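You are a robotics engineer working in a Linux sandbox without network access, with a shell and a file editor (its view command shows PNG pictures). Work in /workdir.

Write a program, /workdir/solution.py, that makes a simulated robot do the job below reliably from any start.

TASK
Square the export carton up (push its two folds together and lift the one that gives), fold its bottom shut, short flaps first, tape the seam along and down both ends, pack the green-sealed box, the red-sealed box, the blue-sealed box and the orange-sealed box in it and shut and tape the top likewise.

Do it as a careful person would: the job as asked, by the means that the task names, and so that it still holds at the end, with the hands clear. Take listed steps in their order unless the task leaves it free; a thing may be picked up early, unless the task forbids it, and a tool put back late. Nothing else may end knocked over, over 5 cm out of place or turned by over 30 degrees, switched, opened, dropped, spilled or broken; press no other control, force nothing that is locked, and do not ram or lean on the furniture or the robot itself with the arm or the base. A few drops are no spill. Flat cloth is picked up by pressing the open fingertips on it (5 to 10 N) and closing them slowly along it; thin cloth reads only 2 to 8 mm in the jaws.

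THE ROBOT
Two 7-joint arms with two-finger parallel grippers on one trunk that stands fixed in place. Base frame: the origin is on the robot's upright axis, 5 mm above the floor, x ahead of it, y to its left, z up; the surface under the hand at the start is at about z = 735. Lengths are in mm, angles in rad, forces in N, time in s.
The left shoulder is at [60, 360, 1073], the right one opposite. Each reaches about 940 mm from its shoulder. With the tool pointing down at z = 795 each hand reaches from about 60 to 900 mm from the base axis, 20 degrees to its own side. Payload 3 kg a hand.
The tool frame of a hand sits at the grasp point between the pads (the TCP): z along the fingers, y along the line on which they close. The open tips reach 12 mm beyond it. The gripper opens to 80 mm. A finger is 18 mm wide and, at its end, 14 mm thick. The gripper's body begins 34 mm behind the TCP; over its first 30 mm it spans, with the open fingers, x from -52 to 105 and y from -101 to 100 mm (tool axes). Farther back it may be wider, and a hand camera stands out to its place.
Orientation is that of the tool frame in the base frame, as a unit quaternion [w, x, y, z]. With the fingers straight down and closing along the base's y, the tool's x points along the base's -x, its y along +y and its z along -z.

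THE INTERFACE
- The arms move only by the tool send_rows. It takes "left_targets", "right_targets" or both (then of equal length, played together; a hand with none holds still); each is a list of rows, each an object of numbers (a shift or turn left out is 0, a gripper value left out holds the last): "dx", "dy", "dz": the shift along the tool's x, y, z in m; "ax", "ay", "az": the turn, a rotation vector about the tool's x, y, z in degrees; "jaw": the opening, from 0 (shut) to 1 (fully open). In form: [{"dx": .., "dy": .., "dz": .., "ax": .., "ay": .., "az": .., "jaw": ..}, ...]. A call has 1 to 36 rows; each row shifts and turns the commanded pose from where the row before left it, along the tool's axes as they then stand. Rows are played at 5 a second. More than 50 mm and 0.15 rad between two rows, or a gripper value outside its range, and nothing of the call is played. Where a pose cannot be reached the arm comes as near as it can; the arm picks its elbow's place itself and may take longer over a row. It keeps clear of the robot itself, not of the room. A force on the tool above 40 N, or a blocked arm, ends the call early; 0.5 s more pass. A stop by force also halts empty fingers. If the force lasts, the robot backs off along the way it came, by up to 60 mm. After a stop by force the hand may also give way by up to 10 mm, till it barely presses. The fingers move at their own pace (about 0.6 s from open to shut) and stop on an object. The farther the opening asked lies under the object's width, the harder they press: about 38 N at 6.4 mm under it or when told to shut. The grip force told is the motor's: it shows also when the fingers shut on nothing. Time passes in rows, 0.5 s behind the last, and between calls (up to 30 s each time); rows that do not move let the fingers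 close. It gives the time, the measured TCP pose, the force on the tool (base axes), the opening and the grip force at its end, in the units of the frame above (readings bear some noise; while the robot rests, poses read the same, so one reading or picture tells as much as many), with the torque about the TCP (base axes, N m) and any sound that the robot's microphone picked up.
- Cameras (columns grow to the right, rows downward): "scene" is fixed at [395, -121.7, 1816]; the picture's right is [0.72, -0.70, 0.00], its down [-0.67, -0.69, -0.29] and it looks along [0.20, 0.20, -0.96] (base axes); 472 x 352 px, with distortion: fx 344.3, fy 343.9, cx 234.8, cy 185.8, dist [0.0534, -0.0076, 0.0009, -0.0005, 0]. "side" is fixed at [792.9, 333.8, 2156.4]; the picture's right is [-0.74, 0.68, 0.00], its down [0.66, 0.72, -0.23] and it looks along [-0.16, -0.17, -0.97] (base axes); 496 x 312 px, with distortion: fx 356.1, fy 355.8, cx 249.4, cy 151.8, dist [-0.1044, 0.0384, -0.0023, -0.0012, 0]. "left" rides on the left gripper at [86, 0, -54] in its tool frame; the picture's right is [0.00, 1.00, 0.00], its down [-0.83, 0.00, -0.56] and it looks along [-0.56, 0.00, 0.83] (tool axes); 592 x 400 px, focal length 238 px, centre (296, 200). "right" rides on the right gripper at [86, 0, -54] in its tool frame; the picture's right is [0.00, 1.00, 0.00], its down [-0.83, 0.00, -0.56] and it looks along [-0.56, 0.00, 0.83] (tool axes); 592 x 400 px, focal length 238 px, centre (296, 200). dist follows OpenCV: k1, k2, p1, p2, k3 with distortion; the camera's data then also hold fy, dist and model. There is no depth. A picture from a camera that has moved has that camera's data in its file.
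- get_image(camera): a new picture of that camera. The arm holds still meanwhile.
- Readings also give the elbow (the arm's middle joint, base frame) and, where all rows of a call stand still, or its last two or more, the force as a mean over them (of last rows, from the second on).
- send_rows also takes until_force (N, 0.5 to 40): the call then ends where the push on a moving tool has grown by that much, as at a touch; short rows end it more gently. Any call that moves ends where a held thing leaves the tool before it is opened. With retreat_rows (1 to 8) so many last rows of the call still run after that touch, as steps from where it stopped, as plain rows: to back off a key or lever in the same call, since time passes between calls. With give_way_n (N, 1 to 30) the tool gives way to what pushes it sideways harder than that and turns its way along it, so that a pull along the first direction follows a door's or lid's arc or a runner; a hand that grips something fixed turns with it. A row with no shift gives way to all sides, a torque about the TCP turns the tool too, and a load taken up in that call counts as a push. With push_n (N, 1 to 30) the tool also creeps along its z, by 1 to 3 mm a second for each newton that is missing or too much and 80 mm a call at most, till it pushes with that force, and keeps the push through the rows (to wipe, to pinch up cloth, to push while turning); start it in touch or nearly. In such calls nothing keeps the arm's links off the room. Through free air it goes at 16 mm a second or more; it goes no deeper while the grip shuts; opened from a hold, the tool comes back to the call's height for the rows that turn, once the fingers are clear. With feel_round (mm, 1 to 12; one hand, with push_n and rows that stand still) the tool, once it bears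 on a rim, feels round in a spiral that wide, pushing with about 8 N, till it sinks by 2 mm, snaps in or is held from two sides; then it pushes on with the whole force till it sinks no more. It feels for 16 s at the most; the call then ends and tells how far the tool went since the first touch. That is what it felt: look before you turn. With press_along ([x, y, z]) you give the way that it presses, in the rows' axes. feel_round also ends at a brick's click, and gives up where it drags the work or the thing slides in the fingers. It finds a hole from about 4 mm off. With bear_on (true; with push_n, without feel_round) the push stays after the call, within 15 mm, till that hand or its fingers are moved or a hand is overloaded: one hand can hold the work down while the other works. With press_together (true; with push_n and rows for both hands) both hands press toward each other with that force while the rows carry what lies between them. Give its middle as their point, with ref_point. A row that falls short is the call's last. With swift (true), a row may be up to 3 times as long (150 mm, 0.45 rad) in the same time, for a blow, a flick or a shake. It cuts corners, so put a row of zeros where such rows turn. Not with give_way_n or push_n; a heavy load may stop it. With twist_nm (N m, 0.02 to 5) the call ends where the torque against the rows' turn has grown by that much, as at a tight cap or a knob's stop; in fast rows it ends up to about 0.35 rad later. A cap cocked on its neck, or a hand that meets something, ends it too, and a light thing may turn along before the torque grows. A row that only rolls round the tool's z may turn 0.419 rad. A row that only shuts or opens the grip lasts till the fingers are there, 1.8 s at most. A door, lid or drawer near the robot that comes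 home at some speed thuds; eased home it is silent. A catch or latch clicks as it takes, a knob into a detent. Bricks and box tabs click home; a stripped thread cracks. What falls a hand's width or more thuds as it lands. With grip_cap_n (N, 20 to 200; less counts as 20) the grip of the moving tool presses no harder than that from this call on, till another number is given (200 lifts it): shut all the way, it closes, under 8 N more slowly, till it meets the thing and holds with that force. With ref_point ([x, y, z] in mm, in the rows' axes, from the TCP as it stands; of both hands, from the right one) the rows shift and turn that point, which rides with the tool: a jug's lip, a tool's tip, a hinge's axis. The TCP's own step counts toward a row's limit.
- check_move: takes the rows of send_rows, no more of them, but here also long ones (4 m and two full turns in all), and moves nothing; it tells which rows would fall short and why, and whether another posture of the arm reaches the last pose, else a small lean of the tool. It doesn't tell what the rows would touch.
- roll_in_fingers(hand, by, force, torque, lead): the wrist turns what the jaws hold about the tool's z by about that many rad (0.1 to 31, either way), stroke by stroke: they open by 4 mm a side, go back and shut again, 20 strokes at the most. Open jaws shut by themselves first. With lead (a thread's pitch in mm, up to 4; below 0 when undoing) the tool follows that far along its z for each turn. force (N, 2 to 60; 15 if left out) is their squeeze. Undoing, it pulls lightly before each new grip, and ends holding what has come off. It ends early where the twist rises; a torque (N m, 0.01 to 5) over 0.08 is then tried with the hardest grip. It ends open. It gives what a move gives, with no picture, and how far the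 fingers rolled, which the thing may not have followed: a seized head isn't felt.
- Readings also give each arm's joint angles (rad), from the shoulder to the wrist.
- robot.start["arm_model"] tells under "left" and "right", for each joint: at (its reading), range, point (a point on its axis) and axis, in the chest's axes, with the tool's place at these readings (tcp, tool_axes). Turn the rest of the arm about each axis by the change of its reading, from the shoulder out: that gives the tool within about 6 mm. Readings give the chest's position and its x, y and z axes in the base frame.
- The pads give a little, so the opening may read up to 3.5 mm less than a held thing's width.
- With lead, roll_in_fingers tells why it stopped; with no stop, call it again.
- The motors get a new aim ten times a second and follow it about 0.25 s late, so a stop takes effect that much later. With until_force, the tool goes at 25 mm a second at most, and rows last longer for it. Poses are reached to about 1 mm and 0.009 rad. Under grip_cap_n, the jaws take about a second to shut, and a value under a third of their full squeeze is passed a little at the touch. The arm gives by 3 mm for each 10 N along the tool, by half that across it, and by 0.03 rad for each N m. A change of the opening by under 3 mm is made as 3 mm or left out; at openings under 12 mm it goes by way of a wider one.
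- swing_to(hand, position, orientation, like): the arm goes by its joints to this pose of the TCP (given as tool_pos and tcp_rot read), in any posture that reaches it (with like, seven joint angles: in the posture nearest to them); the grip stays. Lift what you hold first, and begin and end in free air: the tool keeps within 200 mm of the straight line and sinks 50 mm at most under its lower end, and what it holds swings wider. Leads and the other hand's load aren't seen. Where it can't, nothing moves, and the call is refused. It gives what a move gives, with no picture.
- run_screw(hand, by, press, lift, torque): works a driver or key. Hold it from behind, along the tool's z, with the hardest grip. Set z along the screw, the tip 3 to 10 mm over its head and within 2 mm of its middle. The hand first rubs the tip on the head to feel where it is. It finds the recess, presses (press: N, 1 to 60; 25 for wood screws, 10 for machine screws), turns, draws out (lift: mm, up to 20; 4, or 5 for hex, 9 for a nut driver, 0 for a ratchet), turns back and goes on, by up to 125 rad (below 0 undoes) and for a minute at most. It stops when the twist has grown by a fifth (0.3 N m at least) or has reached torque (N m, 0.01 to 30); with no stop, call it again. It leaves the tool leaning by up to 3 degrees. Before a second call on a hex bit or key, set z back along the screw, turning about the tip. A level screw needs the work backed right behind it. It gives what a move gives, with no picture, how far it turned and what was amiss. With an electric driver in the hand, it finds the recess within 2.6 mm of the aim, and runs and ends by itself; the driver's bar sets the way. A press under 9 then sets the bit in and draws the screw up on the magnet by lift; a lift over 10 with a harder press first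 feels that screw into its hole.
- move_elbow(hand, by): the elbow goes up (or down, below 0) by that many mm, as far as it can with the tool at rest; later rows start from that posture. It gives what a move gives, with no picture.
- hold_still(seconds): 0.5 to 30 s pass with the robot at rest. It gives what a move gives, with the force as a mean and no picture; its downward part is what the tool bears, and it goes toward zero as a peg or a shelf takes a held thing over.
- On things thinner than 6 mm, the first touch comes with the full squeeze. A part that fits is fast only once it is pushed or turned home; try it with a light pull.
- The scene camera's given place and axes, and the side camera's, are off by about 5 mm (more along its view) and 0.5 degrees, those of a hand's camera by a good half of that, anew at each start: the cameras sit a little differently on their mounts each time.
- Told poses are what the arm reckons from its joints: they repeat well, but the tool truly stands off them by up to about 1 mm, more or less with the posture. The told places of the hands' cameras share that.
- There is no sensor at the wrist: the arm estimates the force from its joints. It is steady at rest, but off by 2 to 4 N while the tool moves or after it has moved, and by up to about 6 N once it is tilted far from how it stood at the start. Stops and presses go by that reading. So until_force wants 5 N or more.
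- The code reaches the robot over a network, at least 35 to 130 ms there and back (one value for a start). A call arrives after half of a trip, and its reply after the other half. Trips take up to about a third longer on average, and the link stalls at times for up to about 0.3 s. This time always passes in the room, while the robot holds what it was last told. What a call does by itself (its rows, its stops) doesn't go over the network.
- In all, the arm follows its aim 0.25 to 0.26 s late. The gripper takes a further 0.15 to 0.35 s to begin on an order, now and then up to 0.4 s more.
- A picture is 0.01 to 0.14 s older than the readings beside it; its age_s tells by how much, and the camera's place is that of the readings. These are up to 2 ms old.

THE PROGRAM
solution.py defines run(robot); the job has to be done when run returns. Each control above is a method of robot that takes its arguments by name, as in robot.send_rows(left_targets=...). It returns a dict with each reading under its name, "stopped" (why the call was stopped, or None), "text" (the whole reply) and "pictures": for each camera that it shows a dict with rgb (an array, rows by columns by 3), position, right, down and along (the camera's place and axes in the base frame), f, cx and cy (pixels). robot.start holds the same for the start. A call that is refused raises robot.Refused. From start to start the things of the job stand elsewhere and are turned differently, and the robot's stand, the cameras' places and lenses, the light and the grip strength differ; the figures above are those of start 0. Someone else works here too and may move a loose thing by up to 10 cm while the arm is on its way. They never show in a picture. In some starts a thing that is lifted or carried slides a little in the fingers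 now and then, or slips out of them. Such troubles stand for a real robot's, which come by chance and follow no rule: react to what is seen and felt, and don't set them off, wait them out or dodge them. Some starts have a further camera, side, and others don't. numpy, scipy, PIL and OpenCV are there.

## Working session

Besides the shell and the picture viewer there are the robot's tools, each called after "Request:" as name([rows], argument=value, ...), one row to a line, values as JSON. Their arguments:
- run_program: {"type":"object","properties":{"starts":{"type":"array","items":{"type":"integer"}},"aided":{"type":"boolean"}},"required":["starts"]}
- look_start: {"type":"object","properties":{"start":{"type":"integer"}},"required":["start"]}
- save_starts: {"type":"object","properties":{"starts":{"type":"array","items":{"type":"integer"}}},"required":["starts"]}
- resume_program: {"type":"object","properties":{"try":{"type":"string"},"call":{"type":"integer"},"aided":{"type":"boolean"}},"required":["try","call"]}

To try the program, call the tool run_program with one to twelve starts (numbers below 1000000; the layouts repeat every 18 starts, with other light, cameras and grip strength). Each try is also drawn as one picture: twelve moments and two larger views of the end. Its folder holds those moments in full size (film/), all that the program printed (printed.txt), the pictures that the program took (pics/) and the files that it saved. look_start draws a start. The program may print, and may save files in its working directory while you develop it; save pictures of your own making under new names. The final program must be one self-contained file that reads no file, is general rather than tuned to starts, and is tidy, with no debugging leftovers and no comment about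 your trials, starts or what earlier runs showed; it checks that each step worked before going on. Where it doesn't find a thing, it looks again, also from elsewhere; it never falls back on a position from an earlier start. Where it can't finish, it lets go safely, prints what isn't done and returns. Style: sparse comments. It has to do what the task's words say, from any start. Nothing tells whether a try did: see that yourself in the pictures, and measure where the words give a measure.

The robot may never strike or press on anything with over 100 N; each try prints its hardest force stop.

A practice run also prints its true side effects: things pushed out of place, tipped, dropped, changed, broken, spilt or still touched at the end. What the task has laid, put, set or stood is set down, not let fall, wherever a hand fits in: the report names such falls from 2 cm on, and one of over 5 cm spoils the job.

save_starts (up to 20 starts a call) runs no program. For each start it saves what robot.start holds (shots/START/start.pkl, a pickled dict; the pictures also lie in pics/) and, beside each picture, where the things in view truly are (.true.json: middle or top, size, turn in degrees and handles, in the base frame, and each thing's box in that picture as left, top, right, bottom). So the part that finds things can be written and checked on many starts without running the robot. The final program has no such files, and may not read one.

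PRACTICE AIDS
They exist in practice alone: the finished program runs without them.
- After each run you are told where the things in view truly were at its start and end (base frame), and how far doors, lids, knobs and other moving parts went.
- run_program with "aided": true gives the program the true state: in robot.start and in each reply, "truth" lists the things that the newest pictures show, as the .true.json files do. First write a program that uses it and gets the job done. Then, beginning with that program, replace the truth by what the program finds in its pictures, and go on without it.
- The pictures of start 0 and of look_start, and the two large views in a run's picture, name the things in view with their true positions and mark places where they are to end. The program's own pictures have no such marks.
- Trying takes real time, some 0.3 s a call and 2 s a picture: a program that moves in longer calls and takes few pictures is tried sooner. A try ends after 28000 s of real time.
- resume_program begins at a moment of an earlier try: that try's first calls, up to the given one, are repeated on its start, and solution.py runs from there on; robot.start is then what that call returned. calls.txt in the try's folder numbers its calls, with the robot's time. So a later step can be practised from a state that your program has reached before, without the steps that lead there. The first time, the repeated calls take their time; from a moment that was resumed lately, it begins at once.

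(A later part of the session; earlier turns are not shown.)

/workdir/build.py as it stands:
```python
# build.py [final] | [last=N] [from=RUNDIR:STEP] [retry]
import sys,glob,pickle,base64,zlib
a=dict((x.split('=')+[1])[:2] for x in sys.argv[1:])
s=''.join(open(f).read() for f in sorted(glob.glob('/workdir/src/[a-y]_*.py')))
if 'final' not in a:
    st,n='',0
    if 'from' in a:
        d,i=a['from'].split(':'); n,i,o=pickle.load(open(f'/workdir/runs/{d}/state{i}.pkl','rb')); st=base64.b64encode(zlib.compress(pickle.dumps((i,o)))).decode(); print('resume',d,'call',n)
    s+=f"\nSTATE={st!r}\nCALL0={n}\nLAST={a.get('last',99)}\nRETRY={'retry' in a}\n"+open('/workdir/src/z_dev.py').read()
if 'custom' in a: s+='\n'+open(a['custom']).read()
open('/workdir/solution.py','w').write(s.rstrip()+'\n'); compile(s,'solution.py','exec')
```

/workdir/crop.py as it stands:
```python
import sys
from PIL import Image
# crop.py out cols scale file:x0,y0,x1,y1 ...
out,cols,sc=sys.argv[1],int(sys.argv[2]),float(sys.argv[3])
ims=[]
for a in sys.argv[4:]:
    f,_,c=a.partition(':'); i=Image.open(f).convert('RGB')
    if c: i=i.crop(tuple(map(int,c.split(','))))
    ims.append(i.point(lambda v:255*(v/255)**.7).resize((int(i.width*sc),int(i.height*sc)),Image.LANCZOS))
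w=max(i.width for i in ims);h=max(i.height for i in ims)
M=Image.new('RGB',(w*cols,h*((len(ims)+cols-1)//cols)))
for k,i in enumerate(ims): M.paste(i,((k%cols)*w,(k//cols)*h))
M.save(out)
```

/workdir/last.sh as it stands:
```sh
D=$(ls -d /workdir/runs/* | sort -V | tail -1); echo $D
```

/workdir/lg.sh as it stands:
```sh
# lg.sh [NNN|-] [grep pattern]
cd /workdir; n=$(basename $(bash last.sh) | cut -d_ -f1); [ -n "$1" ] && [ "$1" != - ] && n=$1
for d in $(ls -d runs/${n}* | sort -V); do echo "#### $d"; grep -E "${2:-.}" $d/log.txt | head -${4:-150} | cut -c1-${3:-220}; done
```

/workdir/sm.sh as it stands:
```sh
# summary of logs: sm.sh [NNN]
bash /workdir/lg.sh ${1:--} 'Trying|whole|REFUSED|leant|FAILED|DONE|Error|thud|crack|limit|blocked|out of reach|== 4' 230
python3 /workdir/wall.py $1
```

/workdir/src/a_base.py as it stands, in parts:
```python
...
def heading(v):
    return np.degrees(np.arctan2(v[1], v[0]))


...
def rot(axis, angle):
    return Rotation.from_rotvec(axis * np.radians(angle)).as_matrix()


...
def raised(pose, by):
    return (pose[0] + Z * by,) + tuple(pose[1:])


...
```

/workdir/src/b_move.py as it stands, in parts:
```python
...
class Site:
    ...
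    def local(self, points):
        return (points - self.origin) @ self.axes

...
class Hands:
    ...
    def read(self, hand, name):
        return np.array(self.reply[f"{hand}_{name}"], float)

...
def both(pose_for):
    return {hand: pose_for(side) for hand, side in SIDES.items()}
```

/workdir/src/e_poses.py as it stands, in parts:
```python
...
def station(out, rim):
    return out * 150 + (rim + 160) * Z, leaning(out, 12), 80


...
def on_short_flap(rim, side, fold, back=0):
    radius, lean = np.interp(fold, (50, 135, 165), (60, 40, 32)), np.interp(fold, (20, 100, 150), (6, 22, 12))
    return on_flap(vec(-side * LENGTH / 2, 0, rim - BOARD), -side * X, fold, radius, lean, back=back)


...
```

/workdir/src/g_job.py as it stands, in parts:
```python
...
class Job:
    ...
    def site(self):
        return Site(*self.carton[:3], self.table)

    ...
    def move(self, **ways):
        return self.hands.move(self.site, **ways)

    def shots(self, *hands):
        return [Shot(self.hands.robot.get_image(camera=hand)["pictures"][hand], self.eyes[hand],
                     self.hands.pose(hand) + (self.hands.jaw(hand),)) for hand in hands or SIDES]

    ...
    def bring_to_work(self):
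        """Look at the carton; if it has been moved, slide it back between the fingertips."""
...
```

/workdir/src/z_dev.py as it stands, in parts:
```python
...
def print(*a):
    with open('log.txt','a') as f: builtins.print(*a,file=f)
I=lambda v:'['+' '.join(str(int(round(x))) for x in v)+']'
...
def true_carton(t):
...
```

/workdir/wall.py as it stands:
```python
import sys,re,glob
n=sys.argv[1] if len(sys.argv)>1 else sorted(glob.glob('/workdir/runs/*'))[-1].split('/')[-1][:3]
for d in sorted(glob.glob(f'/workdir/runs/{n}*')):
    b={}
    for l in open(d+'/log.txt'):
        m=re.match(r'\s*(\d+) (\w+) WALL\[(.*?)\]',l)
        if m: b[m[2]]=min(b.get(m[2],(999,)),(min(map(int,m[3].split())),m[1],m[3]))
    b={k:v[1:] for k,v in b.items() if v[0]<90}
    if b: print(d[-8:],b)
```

Request:
run_program(starts=[103,111,114,65,10], aided=true)

```text
start 103: the program ran to its end; ended at 734 s after 349 calls; force stops 0; side effects: none; picture: runs/117_start103/film.png
truly, at the start (base frame, mm): green-sealed box middle [616.0, -224.0, 816.0], turned 15.0 degrees; export carton inside top [741.0, 217.0, 827.0], turned 178.0 degrees; red-sealed box middle [603.0, -168.0, 816.0], turned 15.0 degrees; blue-sealed box middle [586.0, -112.0, 816.0], turned 15.0 degrees; orange-sealed box middle [573.0, -56.0, 816.0], turned 15.0 degrees; export carton right bottom flap middle [563.0, 263.0, 753.0], turned to -0.0 degrees (shut 90.0, open 0.0); export carton back bottom flap middle [593.0, 266.0, 760.0], turned to 0.0 degrees (shut 90.0, open 0.0); export carton right wall middle [559.0, 153.0, 753.0], turned to 2.0 degrees (shut 90.0, open 0.0); export carton back wall middle [589.0, 152.0, 760.0], turned to 178.0 degrees (shut 90.0, open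 0.0); export carton right top flap middle [556.0, 43.0, 753.0], turned to -0.0 degrees (shut 90.0, open 0.0); export carton back top flap middle [586.0, 38.0, 760.0], turned to 0.0 degrees (shut 90.0, open 0.0); ribbed foam stand middle [594.0, -140.0, 766.0], turned 15.0 degrees; export carton front bottom flap middle [743.0, 261.0, 751.0], turned to 0.0 degrees (shut 90.0, open 0.0); export carton left bottom flap middle [773.0, 256.0, 757.0], turned to 0.0 degrees (shut 90.0, open 0.0); export carton left wall middle [769.0, 146.0, 757.0], turned to 2.0 degrees (shut 90.0, open 0.0)
truly, at the end (base frame, mm): export carton middle [457.0, 124.0, 900.0], turned -22.0 degrees; green-sealed box middle [616.0, -224.0, 816.0], turned 15.0 degrees; export carton inside top [486.0, 195.0, 970.0], turned -22.0 degrees; red-sealed box middle [603.0, -168.0, 816.0], turned 15.0 degrees; blue-sealed box middle [586.0, -112.0, 816.0], turned 15.0 degrees; orange-sealed box middle [573.0, -56.0, 816.0], turned 15.0 degrees; export carton right bottom flap middle [552.0, 169.0, 972.0], turned to 90.3 degrees (shut 90.0, open 0.0); export carton right wall middle [587.0, 153.0, 900.0], turned to 88.4 degrees (shut 90.0, open 0.0); export carton back bottom flap middle [505.0, 229.0, 976.0], turned to 90.2 degrees (shut 90.0, open 0.0); export carton front bottom flap middle [471.0, 159.0, 976.0], turned to 90.3 degrees (shut 90.0, open 0.0); export carton back wall middle [519.0, 264.0, 900.0], turned to 91.6 degrees (shut 90.0, open 0.0); red tape gun middle [785.0, 254.0, 776.0], turned 58.0 degrees; export carton left bottom flap middle [424.0, 220.0, 972.0], turned to 90.1 degrees (shut 90.0, open 0.0); export carton right top flap middle [587.0, 153.0, 791.0], turned to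 -0.0 degrees (shut 90.0, open 0.0); export carton back top flap middle [519.0, 264.0, 787.0], turned to 0.9 degrees (shut 90.0, open 0.0); export carton left wall middle [389.0, 235.0, 900.0], turned to 88.4 degrees (shut 90.0, open 0.0)
truly, parts that move: export carton right bottom flap turns from 90 (shut) to 0 (open) degrees: -0 at the start, -0 to 142.3 on the way, 90.3 at the end; export carton back bottom flap turns from 90 (shut) to 0 (open) degrees: 0 at the start, -92.4 to 90.3 on the way, 90.2 at the end; export carton right wall turns from 90 (shut) to 0 (open) degrees: 2 at the start, 2 to 88.9 on the way, 88.4 at the end; export carton back wall turns from 90 (shut) to 0 (open) degrees: 178 at the start, 45 to 178 on the way, 91.6 at the end; export carton right top flap turns from 90 (shut) to 0 (open) degrees: -0 at the start, -0 to -0 on the way, -0 at the end; export carton back top flap turns from 90 (shut) to 0 (open) degrees: 0 at the start, 0 to 1.6 on the way, 0.9 at the end; export carton front bottom flap turns from 90 (shut) to 0 (open) degrees: 0 at the start, -92.4 to 90.4 on the way, 90.3 at the end; export carton left bottom flap turns from 90 (shut) to 0 (open) degrees: 0 at the start, 0 to 142.5 on the way, 90.1 at the end

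start 111: the program ran to its end; ended at 1139 s after 548 calls; force stops 0; side effects: none; picture: runs/117_start111/film.png
truly, at the start (base frame, mm): green-sealed box middle [578.0, -248.0, 799.0], turned -39.0 degrees; export carton inside top [527.0, 258.0, 810.0], turned -102.0 degrees; red-sealed box middle [616.0, -204.0, 799.0], turned -39.0 degrees; blue-sealed box middle [652.0, -158.0, 799.0], turned -39.0 degrees; orange-sealed box middle [690.0, -114.0, 799.0], turned -39.0 degrees; export carton left bottom flap middle [494.0, 296.0, 740.0], turned to 0.0 degrees (shut 90.0, open 0.0); export carton front bottom flap middle [483.0, 267.0, 734.0], turned to 0.0 degrees (shut 90.0, open 0.0); export carton back bottom flap middle [452.0, 121.0, 743.0], turned to 0.0 degrees (shut 90.0, open 0.0); ribbed foam stand middle [633.0, -181.0, 749.0], turned -39.0 degrees; export carton left wall middle [601.0, 273.0, 740.0], turned to 2.0 degrees (shut 90.0, open 0.0); export carton right bottom flap middle [449.0, 91.0, 736.0], turned to -0.0 degrees (shut 90.0, open 0.0); export carton back wall middle [563.0, 97.0, 743.0], turned to 178.0 degrees (shut 90.0, open 0.0); export carton right wall middle [557.0, 67.0, 736.0], turned to 2.0 degrees (shut 90.0, open 0.0); export carton left top flap middle [709.0, 250.0, 740.0], turned to 0.0 degrees (shut 90.0, open 0.0); export carton front top flap middle [706.0, 219.0, 734.0], turned to 0.0 degrees (shut 90.0, open 0.0); export carton back top flap middle [674.0, 73.0, 743.0], turned to 0.0 degrees (shut 90.0, open 0.0)
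truly, at the end (base frame, mm): export carton middle [431.0, -19.0, 809.0], turned 155.0 degrees; green-sealed box middle [495.0, 103.0, 802.0], turned -25.0 degrees; export carton inside top [464.0, 51.0, 740.0], turned 155.0 degrees; red-sealed box middle [484.0, 81.0, 802.0], turned -25.0 degrees; blue-sealed box middle [472.0, 58.0, 802.0], turned -25.0 degrees; orange-sealed box middle [452.0, 14.0, 802.0], turned -25.0 degrees; export carton front top flap middle [447.0, 16.0, 885.0], turned to 90.3 degrees (shut 90.0, open 0.0); export carton back top flap middle [478.0, 87.0, 885.0], turned to 90.2 degrees (shut 90.0, open 0.0); export carton left top flap middle [525.0, 21.0, 881.0], turned to 90.0 degrees (shut 90.0, open 0.0); export carton right top flap middle [401.0, 81.0, 881.0], turned to 90.0 degrees (shut 90.0, open 0.0); export carton back wall middle [495.0, 121.0, 809.0], turned to 90.9 degrees (shut 90.0, open 0.0); export carton left wall middle [559.0, 6.0, 809.0], turned to 89.1 degrees (shut 90.0, open 0.0); export carton right wall middle [366.0, 97.0, 809.0], turned to 89.1 degrees (shut 90.0, open 0.0); export carton front bottom flap middle [447.0, 16.0, 734.0], turned to 90.0 degrees (shut 90.0, open 0.0); export carton back bottom flap middle [478.0, 87.0, 734.0], turned to 90.0 degrees (shut 90.0, open 0.0); export carton left bottom flap middle [525.0, 21.0, 737.0], turned to 89.7 degrees (shut 90.0, open 0.0)
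truly, parts that move: export carton left bottom flap turns from 90 (shut) to 0 (open) degrees: 0 at the start, 0 to 140.7 on the way, 89.7 at the end; export carton front bottom flap turns from 90 (shut) to 0 (open) degrees: 0 at the start, -91.8 to 90.3 on the way, 90 at the end; export carton back bottom flap turns from 90 (shut) to 0 (open) degrees: 0 at the start, -91.7 to 90.3 on the way, 90 at the end; export carton left wall turns from 90 (shut) to 0 (open) degrees: 2 at the start, 2 to 135 on the way, 89.1 at the end; export carton right bottom flap turns from 90 (shut) to 0 (open) degrees: -0 at the start, -0 to 142.2 on the way, 89.8 at the end; export carton back wall turns from 90 (shut) to 0 (open) degrees: 178 at the start, 45 to 178 on the way, 90.9 at the end; export carton right wall turns from 90 (shut) to 0 (open) degrees: 2 at the start, 2 to 89.3 on the way, 89.1 at the end; export carton left top flap turns from 90 (shut) to 0 (open) degrees: 0 at the start, 0 to 96.8 on the way, 90 at the end

start 114: the program ran to its end; ended at 1132 s after 547 calls; force stops 0; side effects: none; picture: runs/117_start114/film.png
truly, at the start (base frame, mm): green-sealed box middle [840.0, 66.0, 807.0], turned 176.0 degrees; export carton inside top [631.0, 143.0, 818.0], turned 177.0 degrees; red-sealed box middle [834.0, 9.0, 807.0], turned 176.0 degrees; blue-sealed box middle [831.0, -49.0, 807.0], turned 176.0 degrees; orange-sealed box middle [825.0, -107.0, 807.0], turned 176.0 degrees; export carton left bottom flap middle [663.0, 182.0, 748.0], turned to 0.0 degrees (shut 90.0, open 0.0); export carton front bottom flap middle [633.0, 187.0, 742.0], turned to 0.0 degrees (shut 90.0, open 0.0); export carton back bottom flap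 middle [484.0, 196.0, 751.0], turned to 0.0 degrees (shut 90.0, open 0.0); export carton front top flap middle [620.0, -40.0, 742.0], turned to 0.0 degrees (shut 90.0, open 0.0); export carton back top flap middle [471.0, -31.0, 751.0], turned to 0.0 degrees (shut 90.0, open 0.0); export carton left top flap middle [651.0, -38.0, 748.0], turned to 0.0 degrees (shut 90.0, open 0.0); export carton left wall middle [657.0, 72.0, 748.0], turned to 2.0 degrees (shut 90.0, open 0.0); export carton back wall middle [477.0, 82.0, 751.0], turned to 178.0 degrees (shut 90.0, open 0.0); export carton right top flap middle [441.0, -26.0, 744.0], turned to -0.0 degrees (shut 90.0, open 0.0); red tape gun middle [819.0, 391.0, 769.0], turned -1.0 degrees; export carton right wall middle [447.0, 84.0, 744.0], turned to 2.0 degrees (shut 90.0, open 0.0)
truly, at the end (base frame, mm): export carton middle [498.0, -48.0, 817.0], turned 171.0 degrees; green-sealed box middle [520.0, 86.0, 810.0], turned -9.0 degrees; export carton inside top [510.0, 28.0, 748.0], turned 171.0 degrees; red-sealed box middle [512.0, 62.0, 810.0], turned -9.0 degrees; blue-sealed box middle [510.0, 37.0, 810.0], turned -9.0 degrees; orange-sealed box middle [505.0, -10.0, 810.0], turned -9.0 degrees; export carton front top flap middle [504.0, -10.0, 893.0], turned to 90.3 degrees (shut 90.0, open 0.0); export carton back top flap middle [512.0, 67.0, 893.0], turned to 90.2 degrees (shut 90.0, open 0.0); export carton left top flap middle [576.0, 17.0, 889.0], turned to 89.9 degrees (shut 90.0, open 0.0); export carton right top flap middle [440.0, 40.0, 889.0], turned to 89.9 degrees (shut 90.0, open 0.0); export carton back wall middle [518.0, 105.0, 817.0], turned to 91.3 degrees (shut 90.0, open 0.0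); export carton right wall middle [403.0, 45.0, 817.0], turned to 88.7 degrees (shut 90.0, open 0.0); export carton left wall middle [614.0, 12.0, 817.0], turned to 88.7 degrees (shut 90.0, open 0.0); export carton back bottom flap middle [512.0, 67.0, 742.0], turned to 90.0 degrees (shut 90.0, open 0.0); export carton front bottom flap middle [504.0, -10.0, 742.0], turned to 90.0 degrees (shut 90.0, open 0.0); export carton left bottom flap middle [576.0, 17.0, 745.0], turned to 89.7 degrees (shut 90.0, open 0.0)
truly, parts that move: export carton left bottom flap turns from 90 (shut) to 0 (open) degrees: 0 at the start, 0 to 140.3 on the way, 89.7 at the end; export carton front bottom flap turns from 90 (shut) to 0 (open) degrees: 0 at the start, -92.3 to 90.3 on the way, 90 at the end; export carton back bottom flap turns from 90 (shut) to 0 (open) degrees: 0 at the start, -90.8 to 90.3 on the way, 90 at the end; export carton front top flap turns from 90 (shut) to 0 (open) degrees: 0 at the start, -91.6 to 90.3 on the way, 90.3 at the end; export carton back top flap turns from 90 (shut) to 0 (open) degrees: 0 at the start, -91.6 to 90.3 on the way, 90.2 at the end; export carton left top flap turns from 90 (shut) to 0 (open) degrees: 0 at the start, 0 to 95.1 on the way, 89.9 at the end; export carton left wall turns from 90 (shut) to 0 (open) degrees: 2 at the start, 2 to 135 on the way, 88.7 at the end; export carton back wall turns from 90 (shut) to 0 (open) degrees: 178 at the start, 45 to 178 on the way, 91.3 at the end

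start 65: the program ran to its end; ended at 402 s after 190 calls; force stops 7, the hardest at 51 N; side effects: none; picture: runs/117_start65/film.png
truly, at the start (base frame, mm): green-sealed box middle [574.0, -50.0, 806.0], turned -149.0 degrees; export carton inside top [523.0, 294.0, 817.0], turned -87.0 degrees; red-sealed box middle [602.0, -100.0, 806.0], turned -149.0 degrees; blue-sealed box middle [634.0, -149.0, 806.0], turned -149.0 degrees; orange-sealed box middle [662.0, -200.0, 806.0], turned -149.0 degrees; ribbed foam stand middle [619.0, -124.0, 756.0], turned -149.0 degrees; export carton left wall middle [591.0, 327.0, 747.0], turned to 2.0 degrees (shut 90.0, open 0.0); export carton left bottom flap middle [481.0, 322.0, 747.0], turned to 0.0 degrees (shut 90.0, open 0.0); export carton front bottom flap middle [479.0, 291.0, 741.0], turned to 0.0 degrees (shut 90.0, open 0.0); export carton left top flap middle [701.0, 332.0, 747.0], turned to 0.0 degrees (shut 90.0, open 0.0); export carton front top flap middle [706.0, 302.0, 741.0], turned to 0.0 degrees (shut 90.0, open 0.0); export carton back wall middle [600.0, 147.0, 750.0], turned to 178.0 degrees (shut 90.0, open 0.0); export carton back bottom flap middle [486.0, 142.0, 750.0], turned to 0.0 degrees (shut 90.0, open 0.0); export carton right wall middle [601.0, 117.0, 743.0], turned to 2.0 degrees (shut 90.0, open 0.0); export carton right bottom flap middle [491.0, 112.0, 743.0], turned to -0.0 degrees (shut 90.0, open 0.0); export carton back top flap middle [714.0, 153.0, 750.0], turned to 0.0 degrees (shut 90.0, open 0.0)
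truly, at the end (base frame, mm): export carton middle [491.0, 101.0, 890.0], turned 64.0 degrees; green-sealed box middle [574.0, -50.0, 806.0], turned -149.0 degrees; export carton inside top [422.0, 135.0, 960.0], turned 64.0 degrees; red-sealed box middle [602.0, -100.0, 806.0], turned -149.0 degrees; blue-sealed box middle [634.0, -149.0, 806.0], turned -149.0 degrees; orange-sealed box middle [662.0, -200.0, 806.0], turned -149.0 degrees; export carton front bottom flap middle [524.0, 85.0, 976.0], turned to -75.0 degrees (shut 90.0, open 0.0); export carton back bottom flap middle [381.0, 250.0, 973.0], turned to -78.8 degrees (shut 90.0, open 0.0); export carton left bottom flap middle [404.0, 72.0, 1000.0], turned to -1.5 degrees (shut 90.0, open 0.0); export carton right bottom flap middle [501.0, 263.0, 1000.0], turned to -1.3 degrees (shut 90.0, open 0.0); export carton back wall middle [415.0, 234.0, 890.0], turned to 125.2 degrees (shut 90.0, open 0.0); export carton left wall middle [405.0, 72.0, 890.0], turned to 54.8 degrees (shut 90.0, open 0.0); export carton right wall middle [500.0, 263.0, 890.0], turned to 54.8 degrees (shut 90.0, open 0.0); export carton back top flap middle [416.0, 234.0, 777.0], turned to 1.4 degrees (shut 90.0, open 0.0); export carton front top flap middle [490.0, 101.0, 777.0], turned to 0.7 degrees (shut 90.0, open 0.0); export carton left top flap middle [404.0, 72.0, 780.0], turned to -1.3 degrees (shut 90.0, open 0.0)
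truly, parts that move: export carton left wall turns from 90 (shut) to 0 (open) degrees: 2 at the start, 2 to 135 on the way, 54.8 at the end; export carton left bottom flap turns from 90 (shut) to 0 (open) degrees: 0 at the start, -1.5 to 0.8 on the way, -1.5 at the end; export carton front bottom flap turns from 90 (shut) to 0 (open) degrees: 0 at the start, -125.6 to 0.1 on the way, -75 at the end; export carton left top flap turns from 90 (shut) to 0 (open) degrees: 0 at the start, -2.1 to 1.4 on the way, -1.3 at the end; export carton front top flap turns from 90 (shut) to 0 (open) degrees: 0 at the start, -0.6 to 3.9 on the way, 0.7 at the end; export carton back wall turns from 90 (shut) to 0 (open) degrees: 178 at the start, 45 to 178 on the way, 125.2 at the end; export carton back bottom flap turns from 90 (shut) to 0 (open) degrees: 0 at the start, -131.3 to 0.5 on the way, -78.8 at the end; export carton right wall turns from 90 (shut) to 0 (open) degrees: 2 at the start, 2 to 87.3 on the way, 54.8 at the end

start 10: the program ran to its end; ended at 1081 s after 513 calls; force stops 1, the hardest at 40 N; side effects: none; picture: runs/117_start10/film.png
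truly, at the start (base frame, mm): green-sealed box middle [592.0, -68.0, 803.0], turned -148.0 degrees; export carton inside top [525.0, 267.0, 814.0], turned -149.0 degrees; red-sealed box middle [621.0, -118.0, 803.0], turned -148.0 degrees; blue-sealed box middle [654.0, -166.0, 803.0], turned -148.0 degrees; orange-sealed box middle [683.0, -216.0, 803.0], turned -148.0 degrees; ribbed foam stand middle [638.0, -142.0, 753.0], turned -148.0 degrees; export carton back wall middle [432.0, 130.0, 747.0], turned to 178.0 degrees (shut 90.0, open 0.0); export carton back bottom flap middle [374.0, 228.0, 747.0], turned to 0.0 degrees (shut 90.0, open 0.0); export carton left bottom flap middle [530.0, 317.0, 744.0], turned to 0.0 degrees (shut 90.0, open 0.0); export carton left wall middle [587.0, 223.0, 744.0], turned to 2.0 degrees (shut 90.0, open 0.0); export carton front bottom flap middle [502.0, 305.0, 738.0], turned to 0.0 degrees (shut 90.0, open 0.0); export carton left top flap middle [643.0, 129.0, 744.0], turned to 0.0 degrees (shut 90.0, open 0.0); export carton back top flap middle [491.0, 33.0, 747.0], turned to 0.0 degrees (shut 90.0, open 0.0); export carton front top flap middle [620.0, 110.0, 738.0], turned to 0.0 degrees (shut 90.0, open 0.0)
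truly, at the end (base frame, mm): export carton middle [481.0, 77.0, 813.0], turned 172.0 degrees; green-sealed box middle [503.0, 212.0, 806.0], turned -7.0 degrees; export carton inside top [491.0, 154.0, 744.0], turned 172.0 degrees; red-sealed box middle [499.0, 187.0, 806.0], turned -7.0 degrees; blue-sealed box middle [495.0, 163.0, 806.0], turned -7.0 degrees; orange-sealed box middle [490.0, 116.0, 806.0], turned 171.0 degrees; export carton back top flap middle [495.0, 192.0, 889.0], turned to 90.2 degrees (shut 90.0, open 0.0); export carton front top flap middle [486.0, 115.0, 889.0], turned to 90.2 degrees (shut 90.0, open 0.0); export carton right top flap middle [423.0, 163.0, 885.0], turned to 89.9 degrees (shut 90.0, open 0.0); export carton left top flap middle [559.0, 144.0, 885.0], turned to 89.9 degrees (shut 90.0, open 0.0); export carton back wall middle [500.0, 230.0, 813.0], turned to 90.5 degrees (shut 90.0, open 0.0); export carton left wall middle [596.0, 139.0, 813.0], turned to 89.5 degrees (shut 90.0, open 0.0); export carton right wall middle [385.0, 168.0, 813.0], turned to 89.5 degrees (shut 90.0, open 0.0); export carton back bottom flap middle [495.0, 192.0, 738.0], turned to 90.0 degrees (shut 90.0, open 0.0); export carton front bottom flap middle [486.0, 115.0, 738.0], turned to 90.0 degrees (shut 90.0, open 0.0); export carton left bottom flap middle [559.0, 144.0, 741.0], turned to 89.7 degrees (shut 90.0, open 0.0)
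truly, parts that move: export carton back wall turns from 90 (shut) to 0 (open) degrees: 178 at the start, 45 to 178 on the way, 90.5 at the end; export carton back bottom flap turns from 90 (shut) to 0 (open) degrees: 0 at the start, -92 to 90.3 on the way, 90 at the end; export carton left bottom flap turns from 90 (shut) to 0 (open) degrees: 0 at the start, 0 to 145.1 on the way, 89.7 at the end; export carton left wall turns from 90 (shut) to 0 (open) degrees: 2 at the start, 2 to 135 on the way, 89.5 at the end; export carton front bottom flap turns from 90 (shut) to 0 (open) degrees: 0 at the start, -91.3 to 90.3 on the way, 90 at the end; export carton left top flap turns from 90 (shut) to 0 (open) degrees: 0 at the start, 0 to 94.4 on the way, 89.9 at the end; export carton back top flap turns from 90 (shut) to 0 (open) degrees: 0 at the start, -91.4 to 90.3 on the way, 90.2 at the end; export carton front top flap turns from 90 (shut) to 0 (open) degrees: 0 at the start, -91 to 90.3 on the way, 90.2 at the end
```

```bash
cd /workdir; bash sm.sh | grep -v "row 1 " | cut -c1-200
```

```text
#### runs/117_start10
== 4 square the carton up call 40 t 55.5 [495. 160. -12.]
  71 open_carton l F[0 1 1] w79.7 r F[1 0 -2] w60.2 near[-170 -1 4] far[179 1 57] L[-190 13] R[167 75] th21 stopped in row 18 (left hand): the force on the tool passed its limit at 40 N (the readings 
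DONE t 1081.0
#### runs/117_start65
== 4 square the carton up call 41 t 53.8 [495. 180. -16.]
  71 open_carton l F[-1 4 -3] w79.9 r F[2 -4 2] w60.8 near[-150 0 8] far[181 2 95] L[-163 15] R[154 114] th36 stopped in row 13 (left hand): the force on the tool passed its limit at 40 N (the reading
Trying to fold the short bottom flaps: the carton does not look as it should (match 0.27)
Trying to fold the short bottom flaps: the carton does not look as it should (match 0.10)
  157 bring_to_work l F[1 -2 3] w20.2 r F[2 3 5] w19.4  stopped in row 29 (left hand): the force on the tool passed its limit at 47 N (the readings are from after the stop)
  158 bring_to_work l F[0 -1 3] w20.2 r F[1 2 5] w19.4  stopped in row 5 (left hand): the force on the tool passed its limit at 49 N (the readings are from after the stop)
Trying to fold the short bottom flaps: stopped in row 5 (left hand): the force on the tool passed its limit at 49 N (the readings are from after the stop); the commanded pose is now the measured one
  162 swing_to REFUSED ['close_in', 'stations'] it found no way there; nothing moved
  163 stations r F[1 0 1] w19.4  right hand out of reach, approached as far as the arm can: row 3 (row 3: the arm is stretched; short by 28.0 mm and 0.07 rad)
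Trying to fold the short bottom flaps: the right hand fell short of its pose
  179 bring_to_work l F[2 -1 1] w20.2 r F[2 -1 1] w19.8  stopped in row 27 (left hand): the force on the tool passed its limit at 51 N (the readings are from after the stop)
  180 bring_to_work l F[2 -2 1] w20.2 r F[2 0 3] w19.8  stopped in row 5 (left hand): the force on the tool passed its limit at 50 N (the readings are from after the stop)
Trying to fold the short bottom flaps: stopped in row 5 (left hand): the force on the tool passed its limit at 50 N (the readings are from after the stop); the commanded pose is now the measured one
  188 bring_to_work l F[0 0 1] w20.2 r F[3 0 2] w19.8  stopped in row 28 (left hand): the force on the tool passed its limit at 46 N (the readings are from after the stop)
  189 bring_to_work l F[2 0 1] w20.2 r F[1 -1 3] w19.8  stopped in row 5 (left hand): the force on the tool passed its limit at 49 N (the readings are from after the stop)
Trying to fold the short bottom flaps: stopped in row 5 (left hand): the force on the tool passed its limit at 49 N (the readings are from after the stop); the commanded pose is now the measured one
FAILED fold the short bottom flaps
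#### runs/117_start103
== 4 square the carton up call 41 t 57.2 [495. 200. -24.]
  236 put_gun_back swing l F[-2 0 0] w0.0 c[0 0 2] yaw1   heard: thud stopped (left hand): the held thing left the tool
Trying to tape the bottom: stopped (left hand): the held thing left the tool; the commanded pose is now the measured one
  267 grip_gun l F[-3 2 1] w49.7  the left forearm leant on something, up to 50 N stopped in row 5 (left hand): the arm was blocked (forearm on something outside)
Trying to tape the bottom: stopped in row 5 (left hand): the arm was blocked (forearm on something outside); the commanded pose is now the measured one
  268 back_off l F[-2 1 0] w49.7  the left forearm leant on something, up to 6 N
  284 grip_gun l F[-1 0 0] w49.7  the left forearm leant on something, up to 22 N
  285 grip_gun l F[-2 0 1] w49.7  the left forearm leant on something, up to 44 N stopped in row 3 (left hand): the arm was blocked (forearm on something outside)
Trying to tape the bottom: stopped in row 3 (left hand): the arm was blocked (forearm on something outside); the commanded pose is now the measured one
  302 grip_gun l F[-2 0 -1] w49.7  the left forearm leant on something, up to 18 N stopped in row 13 (left hand): the arm was blocked (forearm on something outside)
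Trying to tape the bottom: stopped in row 13 (left hand): the arm was blocked (forearm on something outside); the commanded pose is now the measured one
  303 back_off l F[-2 0 0] w49.7  the left forearm leant on something, up to 7 N
  319 grip_gun l F[-2 2 1] w49.7  the left forearm leant on something, up to 15 N stopped in row 13 (left hand): the arm was blocked (forearm on something outside)
Trying to tape the bottom: stopped in row 13 (left hand): the arm was blocked (forearm on something outside); the commanded pose is now the measured one
  320 back_off l F[-1 0 0] w49.7  the left forearm leant on something, up to 5 N
  348 grip_gun l F[-2 1 0] w49.7  the left forearm leant on something, up to 19 N stopped in row 13 (left hand): the arm was blocked (forearm on something outside)
Trying to tape the bottom: stopped in row 13 (left hand): the arm was blocked (forearm on something outside); the commanded pose is now the measured one
  349 back_off l F[-3 1 1] w49.7  the left forearm leant on something, up to 8 N
FAILED tape the bottom
#### runs/117_start111
== 4 square the carton up call 41 t 55.6 [465.  60. -28.]
DONE t 1139.2
#### runs/117_start114
== 4 square the carton up call 41 t 54.3 [510.  40. -12.]
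Trying to tape the top: stopped in row 6 (left hand): the held thing left the tool; the commanded pose is now the measured one
DONE t 1132.1
```

```bash
cd /workdir; bash lg.sh 117 'open_carton' 150 11 | grep -v "row 1 " | grep -vE "swing|R\[1.. 23.\]|L\[-19. 3.\]" | sed 's/open_carton//' | cut -c1-150;  sed -n '/^== 4/,/Trying/p' runs/117_start65/log.txt | grep -vE "open_carton|swing" | tail -42 | cut -c1-170
```

```text
#### runs/117_start10
  67  l F[-1 0 0] w79.7 near[-181 -1 4] far[178 0 9] L[-192 14] R[165 76] th2
  68  l F[-2 0 5] w79.6 r F[1 0 1] w60.0 near[-181 -1 4] far[178 0 9] L[-193 13] R[161 33] th2
  69  l F[22 22 -1] w79.7 r F[-24 -21 2] w63.6 near[-175 -2 7] far[180 0 36] L[-184 14] R[156 60] th14
  70  l F[3 6 1] w79.7 r F[-4 -3 2] w60.7 near[-106 -1 16] far[178 0 134] L[-119 15] R[150 151] th64
  71  l F[0 1 1] w79.7 r F[1 0 -2] w60.2 near[-170 -1 4] far[179 1 57] L[-190 13] R[167 75] th21 stopped in row 18 (left hand): the force o
  72  r F[0 1 0] w57.1 near[-177 -1 13] far[179 2 32] L[-189 13] R[153 37] th14
  73  l F[14 12 -1] w79.9 near[-170 -3 14] far[186 1 32] L[-179 14] R[160 36] th14
#### runs/117_start65
  68  l F[2 -3 1] w79.9 near[-180 0 4] far[179 0 9] L[-193 14] R[164 76] th2
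  69  l F[1 -3 6] w79.9 r F[2 2 2] w60.1 near[-180 0 4] far[179 0 9] L[-193 13] R[161 33] th2
  70  l F[-1 29 4] w79.9 r F[2 -28 7] w64.1 near[-173 0 4] far[182 3 39] L[-183 13] R[157 62] th14
  71  l F[-1 4 -3] w79.9 r F[2 -4 2] w60.8 near[-150 0 8] far[181 2 95] L[-163 15] R[154 114] th36 stopped in row 13 (left hand): the force
  72  l F[3 9 -1] w79.9 r F[0 -6 9] w60.8 near[-104 0 13] far[177 1 135] L[-118 16] R[150 153] th64
  73  l F[2 -4 5] w79.9 r F[0 4 1] w60.1 near[-170 1 4] far[180 -1 53] L[-189 13] R[165 75] th19
  74  r F[0 3 1] w57.2 near[-179 1 12] far[177 -1 34] L[-190 13] R[151 37] th13
#### runs/117_start103
  69  l F[-4 2 0] w79.6 near[-180 1 5] far[179 -1 11] L[-193 14] R[165 75] th2
  70  l F[-2 0 5] w79.6 r F[-1 0 2] w59.8 near[-180 1 5] far[179 -1 11] L[-193 13] R[162 32] th2
  71  l F[21 22 -2] w79.6 r F[-24 -22 4] w66.2 near[-175 -1 6] far[180 0 38] L[-185 14] R[155 59] th13
  72  l F[7 10 0] w79.9 r F[-7 -4 6] w61.6 near[-106 0 14] far[178 -1 135] L[-120 15] R[151 153] th62
  73  l F[-5 -3 9] w79.6 r F[-2 0 0] w60.1 near[-170 0 5] far[181 -1 55] L[-191 13] R[167 75] th19
  74  r F[-1 0 1] w57.2 near[-177 -1 15] far[180 0 33] L[-192 13] R[154 38] th13
  75  l F[12 12 0] w79.9 near[-170 -2 16] far[187 0 32] L[-180 13] R[159 37] th13
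#### runs/117_start111
  100  l F[1 0 2] w80.0 near[-180 0 4] far[179 1 10] L[-193 13] R[165 76] th2
  101  l F[0 0 6] w80.0 r F[-1 0 1] w60.2 near[-180 0 4] far[179 1 10] L[-193 13] R[161 32] th2
  102  l F[20 22 0] w80.0 r F[-21 -18 4] w65.0 near[-176 -3 5] far[180 1 36] L[-185 14] R[155 59] th13
  103  l F[6 9 -1] w80.0 r F[-4 -4 5] w61.1 near[-105 -1 13] far[178 0 135] L[-119 15] R[151 152] th62
  104  l F[-5 -3 7] w79.7 r F[1 1 1] w60.5 near[-170 -1 5] far[180 0 55] L[-191 13] R[167 75] th20
  105  r F[-1 0 1] w57.6 near[-176 1 9] far[180 -1 34] L[-192 13] R[154 38] th13
  106  l F[12 12 -2] w80.0 near[-170 -1 11] far[186 0 32] L[-179 13] R[158 38] th13
#### runs/117_start114
  69  l F[1 0 2] w80.0 near[-180 0 4] far[179 0 9] L[-193 14] R[164 76] th2
  70  l F[0 1 7] w80.0 r F[0 2 -1] w59.7 near[-180 0 4] far[179 0 9] L[-193 13] R[162 33] th2
  71  l F[22 21 0] w80.0 r F[-19 -18 2] w63.5 near[-175 -3 6] far[181 -1 34] L[-185 14] R[156 58] th12
  72  l F[6 7 -3] w80.0 r F[-4 -2 4] w60.6 near[-108 -2 17] far[178 -1 132] L[-120 16] R[151 150] th63
  73  l F[-2 -3 7] w79.8 r F[2 2 -1] w59.7 near[-170 -3 4] far[180 -1 56] L[-192 13] R[167 76] th20
  74  r F[0 2 0] w55.7 near[-177 -5 13] far[179 0 32] L[-192 13] R[153 37] th13
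  75  l F[15 12 -1] w80.0 near[-171 -5 12] far[186 0 32] L[-180 13] R[159 37] th13
  89 square_up r F[1 2 3] w30.2 th87
== 5 stand it bottom up call 89 t 189.9 
  90 overview r F[1 1 1] w30.2 
  92 overview r F[2 1 0] w79.9 
* see_carton p22 m0.95 [ 493.9  183.4 -171.2   87.2    0. ] [0 0 0 0 0 0 0 0] err [-1.6 -2.5 -0.1] th87 z108.8 
  96 stand_up r F[2 1 2] w79.9 
  98 stand_up l F[1 -1 0] w40.3 
  100 stand_up l F[0 -3 -1] w40.3 
* see_carton p23 m0.68 [ 493.   183.2 -171.2   87.6    0. ] [-1 -1 -1 0 1 0 3 0] err [-0.7 -2.6 -0.1] th87 z108.7 
  102 stand_up l F[1 -3 -3] w40.3 
  103 stand_up l F[1 -3 -3] w3.2 
  105 park_right r F[1 3 1] w79.9 
  106 stand_up l F[1 -2 -2] w3.2 
  107 stand_up l F[2 0 4] w3.2 
  108 stand_up l F[1 -1 11] w3.2 
  109 stand_up l F[1 -1 6] w3.2 
  110 stand_up l F[1 -1 0] w30.2 
== 6 spread the long bottom flaps call 110 t 244.2 
  111 stations l F[1 0 -1] w30.2 
  114 stations l F[2 -1 -1] w79.9 r F[2 2 1] w79.9 
* see_carton p25 m0.77 [495.8 174.3 -15.8  86.8   0. ] [-1 1 -1 1 1 2 2 3] err [-0.2  1.2 -0.2] th87 z151.6 
  117 spread_long_flaps l F[0 1 0] w59.0 r F[1 1 2] w59.0 
  118 spread_long_flaps l F[1 -2 5] w59.0 r F[1 2 7] w59.0 
  119 spread_long_flaps hold_ l F[1 -2 5] w59.0 r F[1 2 6] w59.0 
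  120 spread_long_flaps l F[2 -2 0] w59.0 r F[-1 3 0] w59.0 
  121 stations l F[1 -2 -1] w59.0 r F[-1 4 3] w59.0 
  122 stations l F[1 -2 -2] w59.0 
  124 stations l F[2 -2 -2] w79.9 r F[-1 2 1] w79.9 
* see_carton p27 m0.78 [496.  174.4 -15.6  87.    0. ] [-50 1 -49 0 1 2 2 3] err [-0.3  1.2 -0.1] th87 z151.6 bb-51 fb-51
== 7 fold the short bottom flaps call 126 t 274.5 
  127 stations l F[2 -2 -2] w79.9 
  128 stations r F[-1 2 1] w79.9 
  129 stations l F[2 -2 -2] w79.9 r F[-1 2 1] w79.9 
* see_carton p29 m0.75 [496.  174.5 -15.6  87.1   0. ] [-50 0 -49 0 1 2 2 3] err [-0.4  1.3 -0.1] th87 z151.6 bb-51 fb-51
  132 fold_short_flaps l F[0 0 1] w59.0 Q[-7 -46 34 161 29 56 -12] r F[1 1 2] w59.0 
  133 fold_short_flaps l F[2 2 5] w59.4 r F[1 0 4] w59.4 
  134 fold_short_flaps l F[1 2 3] w59.4 r F[0 1 4] w59.4 
  135 fold_short_flaps hold_ l F[0 2 3] w59.4 r F[0 1 4] w59.4 
  136 fold_short_flaps l F[1 -3 -1] w79.9 r F[2 5 1] w79.9 
  139 stations l F[2 -1 -1] w79.9 r F[2 0 1] w79.9 
* see_carton p31 m0.18 [484.5 186.7   9.3  86.4   0. ] [-55 3 -66 0 0 2 1 1] err [ 33.5   3.7 -45.8] th53 z151.7 bb-79 fb-75
Trying to fold the short bottom flaps: the carton does not look as it should (match 0.27)
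```

```bash
cd /workdir; cat > dev/c4.py <<'E'
def custom(job):
    h=job.hands; rim=job.rim
    def tell(tag):
        h.robot.get_image(camera='scene'); t=h.robot.truth
        try: c,R,a=true_carton(t); print('T',tag,I(job.site.local(c)),round(heading(R[:,0]@job.site.axes)),a,[(n[:8],round(v['now'])) for n,v in sorted(t.items()) if 'bottom flap' in n])
        except Exception as e: print('T',tag,'?')
    job.bring_to_work(); tell('start')
    folds=np.linspace(25,150,9)
    job.move(**both(lambda side:station(rot(Z,45)@Y*side,rim-20)),step=20); tell('st')
    job.move(**both(lambda side:raised(on_short_flap(rim,side,0,15),60)),step=20); tell('above')
    job.move(**both(lambda side:on_short_flap(rim,side,0,15)),step=20); tell('beside')
    for f in(0,10,25,40): job.move(**both(lambda side:on_short_flap(rim,side,f)),step=5); tell(f)
E
python3 build.py from=117_start65:7 custom=dev/c4.py; ls runs/117_start65/film | tr '\n' ' '; python3 crop.py v/a.png 2 1 runs/117_start65/pics/*13[0-9]_left.png runs/117_start65/pics/*13[0-9]_right.png; ls runs/117_start65/pics | grep png | tail -22 | tr '\n' ' '
```

```text
resume 117_start65 call 126
00_0s.png 01_23s.png 02_49s.png 03_71s.png 04_93s.png 05_115s.png 06_157s.png 07_194s.png 08_230s.png 09_272s.png 10_355s.png 11_402s.png 142_left.png 143_right.png 154_left.png 155_right.png 159_left.png 160_right.png 171_left.png 172_right.png 176_left.png 177_right.png 182_left.png 183_right.png 187_left.png 188_right.png 200_left.png 201_right.png 205_left.png 206_right.png 211_left.png 212_right.png 220_left.png 221_right.png Traceback (most recent call last):
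  File "/workdir/crop.py", line 7, in <module>
    f,_,c=a.partition(':'); i=Image.open(f).convert('RGB')
                              ~~~~~~~~~~^^^
    fp = builtins.open(filename, "rb")
FileNotFoundError: [Errno 2] No such file or directory: 'runs/117_start65/pics/*13[0-9]_left.png'
```

Request:
resume_program(try="117_start65", call=126, aided=true)

```text
start 65: the program ran to its end; ended at 288 s after 20 calls; force stops 1, the hardest at 40 N; side effects: ship left bottom is still touched; ship right bottom is still touched; picture: runs/118_start65/film.png
truly, at the start (base frame, mm): green-sealed box middle [574.0, -50.0, 806.0], turned -149.0 degrees; export carton inside top [523.0, 294.0, 817.0], turned -87.0 degrees; red-sealed box middle [602.0, -100.0, 806.0], turned -149.0 degrees; blue-sealed box middle [634.0, -149.0, 806.0], turned -149.0 degrees; orange-sealed box middle [662.0, -200.0, 806.0], turned -149.0 degrees; ribbed foam stand middle [619.0, -124.0, 756.0], turned -149.0 degrees; export carton left wall middle [591.0, 327.0, 747.0], turned to 2.0 degrees (shut 90.0, open 0.0); export carton left bottom flap middle [481.0, 322.0, 747.0], turned to 0.0 degrees (shut 90.0, open 0.0); export carton front bottom flap middle [479.0, 291.0, 741.0], turned to 0.0 degrees (shut 90.0, open 0.0); export carton left top flap middle [701.0, 332.0, 747.0], turned to 0.0 degrees (shut 90.0, open 0.0); export carton front top flap middle [706.0, 302.0, 741.0], turned to 0.0 degrees (shut 90.0, open 0.0); export carton back wall middle [600.0, 147.0, 750.0], turned to 178.0 degrees (shut 90.0, open 0.0); export carton back bottom flap middle [486.0, 142.0, 750.0], turned to 0.0 degrees (shut 90.0, open 0.0); export carton right wall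 middle [601.0, 117.0, 743.0], turned to 2.0 degrees (shut 90.0, open 0.0); export carton right bottom flap middle [491.0, 112.0, 743.0], turned to -0.0 degrees (shut 90.0, open 0.0); export carton back top flap middle [714.0, 153.0, 750.0], turned to 0.0 degrees (shut 90.0, open 0.0)
truly, at the end (base frame, mm): export carton middle [473.0, 95.0, 890.0], turned -14.0 degrees; green-sealed box middle [574.0, -50.0, 806.0], turned -149.0 degrees; export carton inside top [491.0, 170.0, 960.0], turned -14.0 degrees; red-sealed box middle [602.0, -100.0, 806.0], turned -149.0 degrees; blue-sealed box middle [634.0, -149.0, 806.0], turned -149.0 degrees; orange-sealed box middle [662.0, -200.0, 806.0], turned -149.0 degrees; export carton right bottom flap middle [575.0, 151.0, 992.0], turned to 38.4 degrees (shut 90.0, open 0.0); export carton left bottom flap middle [414.0, 188.0, 991.0], turned to 40.4 degrees (shut 90.0, open 0.0); export carton back bottom flap middle [521.0, 272.0, 990.0], turned to -51.2 degrees (shut 90.0, open 0.0); export carton right wall middle [598.0, 144.0, 890.0], turned to 87.9 degrees (shut 90.0, open 0.0); export carton left wall middle [390.0, 195.0, 890.0], turned to 87.9 degrees (shut 90.0, open 0.0); export carton front bottom flap middle [466.0, 67.0, 990.0], turned to -50.9 degrees (shut 90.0, open 0.0); export carton back wall middle [514.0, 243.0, 890.0], turned to 92.1 degrees (shut 90.0, open 0.0); export carton left top flap middle [391.0, 194.0, 780.0], turned to 1.4 degrees (shut 90.0, open 0.0); export carton right top flap middle [598.0, 144.0, 780.0], turned to -0.0 degrees (shut 90.0, open 0.0); export carton back top flap middle [514.0, 243.0, 777.0], turned to 0.3 degrees (shut 90.0, open 0.0)
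truly, parts that move: export carton left wall turns from 90 (shut) to 0 (open) degrees: 2 at the start, 2 to 135 on the way, 87.9 at the end; export carton left bottom flap turns from 90 (shut) to 0 (open) degrees: 0 at the start, 0 to 40.4 on the way, 40.4 at the end; export carton front bottom flap turns from 90 (shut) to 0 (open) degrees: 0 at the start, -91 to 0.1 on the way, -50.9 at the end; export carton left top flap turns from 90 (shut) to 0 (open) degrees: 0 at the start, 0 to 1.4 on the way, 1.4 at the end; export carton front top flap turns from 90 (shut) to 0 (open) degrees: 0 at the start, -0.6 to 0.1 on the way, -0.1 at the end; export carton back wall turns from 90 (shut) to 0 (open) degrees: 178 at the start, 45 to 178 on the way, 92.1 at the end; export carton back bottom flap turns from 90 (shut) to 0 (open) degrees: 0 at the start, -91.5 to 0.5 on the way, -51.2 at the end; export carton right wall turns from 90 (shut) to 0 (open) degrees: 2 at the start, 2 to 135 on the way, 87.9 at the end
```

```bash
cd /workdir; bash lg.sh - . 170 | grep -v stations
```

```text
#### runs/118_start65
* see_carton p2 m0.78 [496.1 174.4 -15.6  86.9   0. ] [-50 0 -49 0 1 2 2 3] err [-0.2  1.2 -0. ] th87 z151.6 bb-51 fb-51
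T start [0 -1 152] 0 86.9 [('back bot', -51), ('front bo', -51), ('left bot', 0), ('right bo', 0)]
  133  l F[1 -2 0] w79.9 r F[0 1 0] w79.9 
T st [0 -1 152] 0 86.9 [('back bot', -51), ('front bo', -51), ('left bot', 0), ('right bo', 0)]
  135  l F[1 -1 0] w59.0 r F[2 0 2] w59.0 
T above [0 -1 152] 0 86.9 [('back bot', -51), ('front bo', -51), ('left bot', 0), ('right bo', 0)]
  137  l F[1 0 -1] w59.0 Q[-7 -46 34 161 29 56 -12] r F[0 1 0] w59.0 
T beside [0 -1 152] 0 86.9 [('back bot', -51), ('front bo', -51), ('left bot', 0), ('right bo', 0)]
  139  l F[0 -1 0] w59.4 r F[2 0 0] w59.0 
T 0 [0 -1 152] 0 87.4 [('back bot', -51), ('front bo', -51), ('left bot', 1), ('right bo', 2)]
  141  l F[-2 0 1] w59.0 r F[4 0 1] w59.0 
T 10 [-1 -5 152] 2 88.0 [('back bot', -51), ('front bo', -51), ('left bot', 10), ('right bo', 8)]
  143  l F[-4 0 2] w59.0 r F[4 -1 3] w59.0 
T 25 [-1 -5 152] 2 88.0 [('back bot', -51), ('front bo', -51), ('left bot', 25), ('right bo', 23)]
  145  l F[-2 0 4] w59.0 r F[4 -1 2] w59.0 
T 40 [-1 -6 152] 2 87.9 [('back bot', -51), ('front bo', -51), ('left bot', 40), ('right bo', 38)]
```

```bash
cd /workdir; grep -E "^(129|13[2-6]) " runs/117_start65/q.txt | cut -c1-200; grep -E "^(13[2-9]) " runs/118_start65/q.txt | cut -c1-200; grep "fold_short" runs/106_start65/q.txt | head -3| cut -c1-200;  grep -B2 -m1 "fold_short" runs/106_start65/q.txt | head -2| cut -c1-200; python3 - <<'E'
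s=open('/workdir/dev/c4.py').read()
open('/workdir/dev/c5.py','w').write(s[:s.index('    job.bring_to_work')]+"    tell('now'); job.shots()\n")
E
python3 build.py from=117_start65:7 custom=dev/c5.py
```

```text
129 send_rows stations 277.0 [-1 -12 2 124 13 72 -109][75 358 1399][537 319 1124] [39 -6 4 121 8 56 -35][93 -326 1396][455 30 1125]
132 send_rows fold_short_flaps 281.3 [-7 -46 34 161 29 56 -12][-111 291 1343][367 210 1032] [37 46 5 54 1 83 -123][282 -181 1233][625 139 1033]
133 send_rows fold_short_flaps 289.1 [-14 -23 45 162 31 25 -12][4 286 1386][424 195 949] [38 43 6 72 7 72 -123][271 -181 1246][567 155 949]
134 send_rows fold_short_flaps 289.8 [-14 -23 45 162 31 26 -12][3 287 1386][421 196 947] [38 43 6 72 6 72 -123][271 -181 1246][571 154 947]
135 hold_still fold_short_flaps 318.4 [-14 -23 45 162 31 26 -12][3 286 1386][421 196 947] [38 43 6 72 6 72 -123][271 -181 1246][571 154 947]
136 send_rows fold_short_flaps 324.0 [-4 -39 8 151 17 62 -66][-72 340 1371][422 305 1104] [34 16 1 93 12 70 -88][197 -265 1354][570 44 1104]
133 send_rows  279.2 [-6 -39 9 151 18 62 -67][-73 334 1370][422 306 1104] [37 16 -2 92 13 71 -89][196 -262 1353][570 44 1105]
135 send_rows  281.7 [-9 -50 31 154 25 67 -12][-128 288 1331][366 211 1092] [38 50 5 39 1 94 -123][287 -172 1215][624 139 1092]
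137 send_rows  282.9 [-7 -46 34 161 29 56 -12][-112 291 1342][367 211 1032] [37 46 5 55 1 83 -123][281 -181 1233][625 138 1033]
139 send_rows  284.2 [-9 -42 35 159 28 54 -12][-94 287 1352][382 207 1032] [38 43 5 60 1 80 -122][273 -184 1247][610 143 1032]
132 send_rows fold_short_flaps 265.6 [-7 -46 34 161 29 56 -11][-111 291 1342][366 208 1032] [37 46 5 55 1 83 -124][282 -181 1233][624 138 1032]
133 send_rows fold_short_flaps 273.4 [-14 -23 45 162 30 25 -11][5 286 1386][424 192 949] [37 43 8 72 5 72 -123][273 -184 1248][566 155 949]
134 send_rows fold_short_flaps 274.2 [-14 -23 45 162 30 26 -11][4 286 1386][421 193 948] [37 43 8 72 5 72 -123][273 -183 1246][569 155 948]
128 send_rows stations 260.7 [-1 -13 2 125 13 72 -109][72 358 1399][534 317 1124] [37 -6 6 121 8 55 -36][92 -326 1396][456 29 1125]
129 send_rows stations 261.4 [-1 -13 2 125 13 72 -109][72 358 1399][534 317 1124] [37 -6 6 121 8 55 -36][92 -326 1396][455 29 1125]
resume 117_start65 call 126
```

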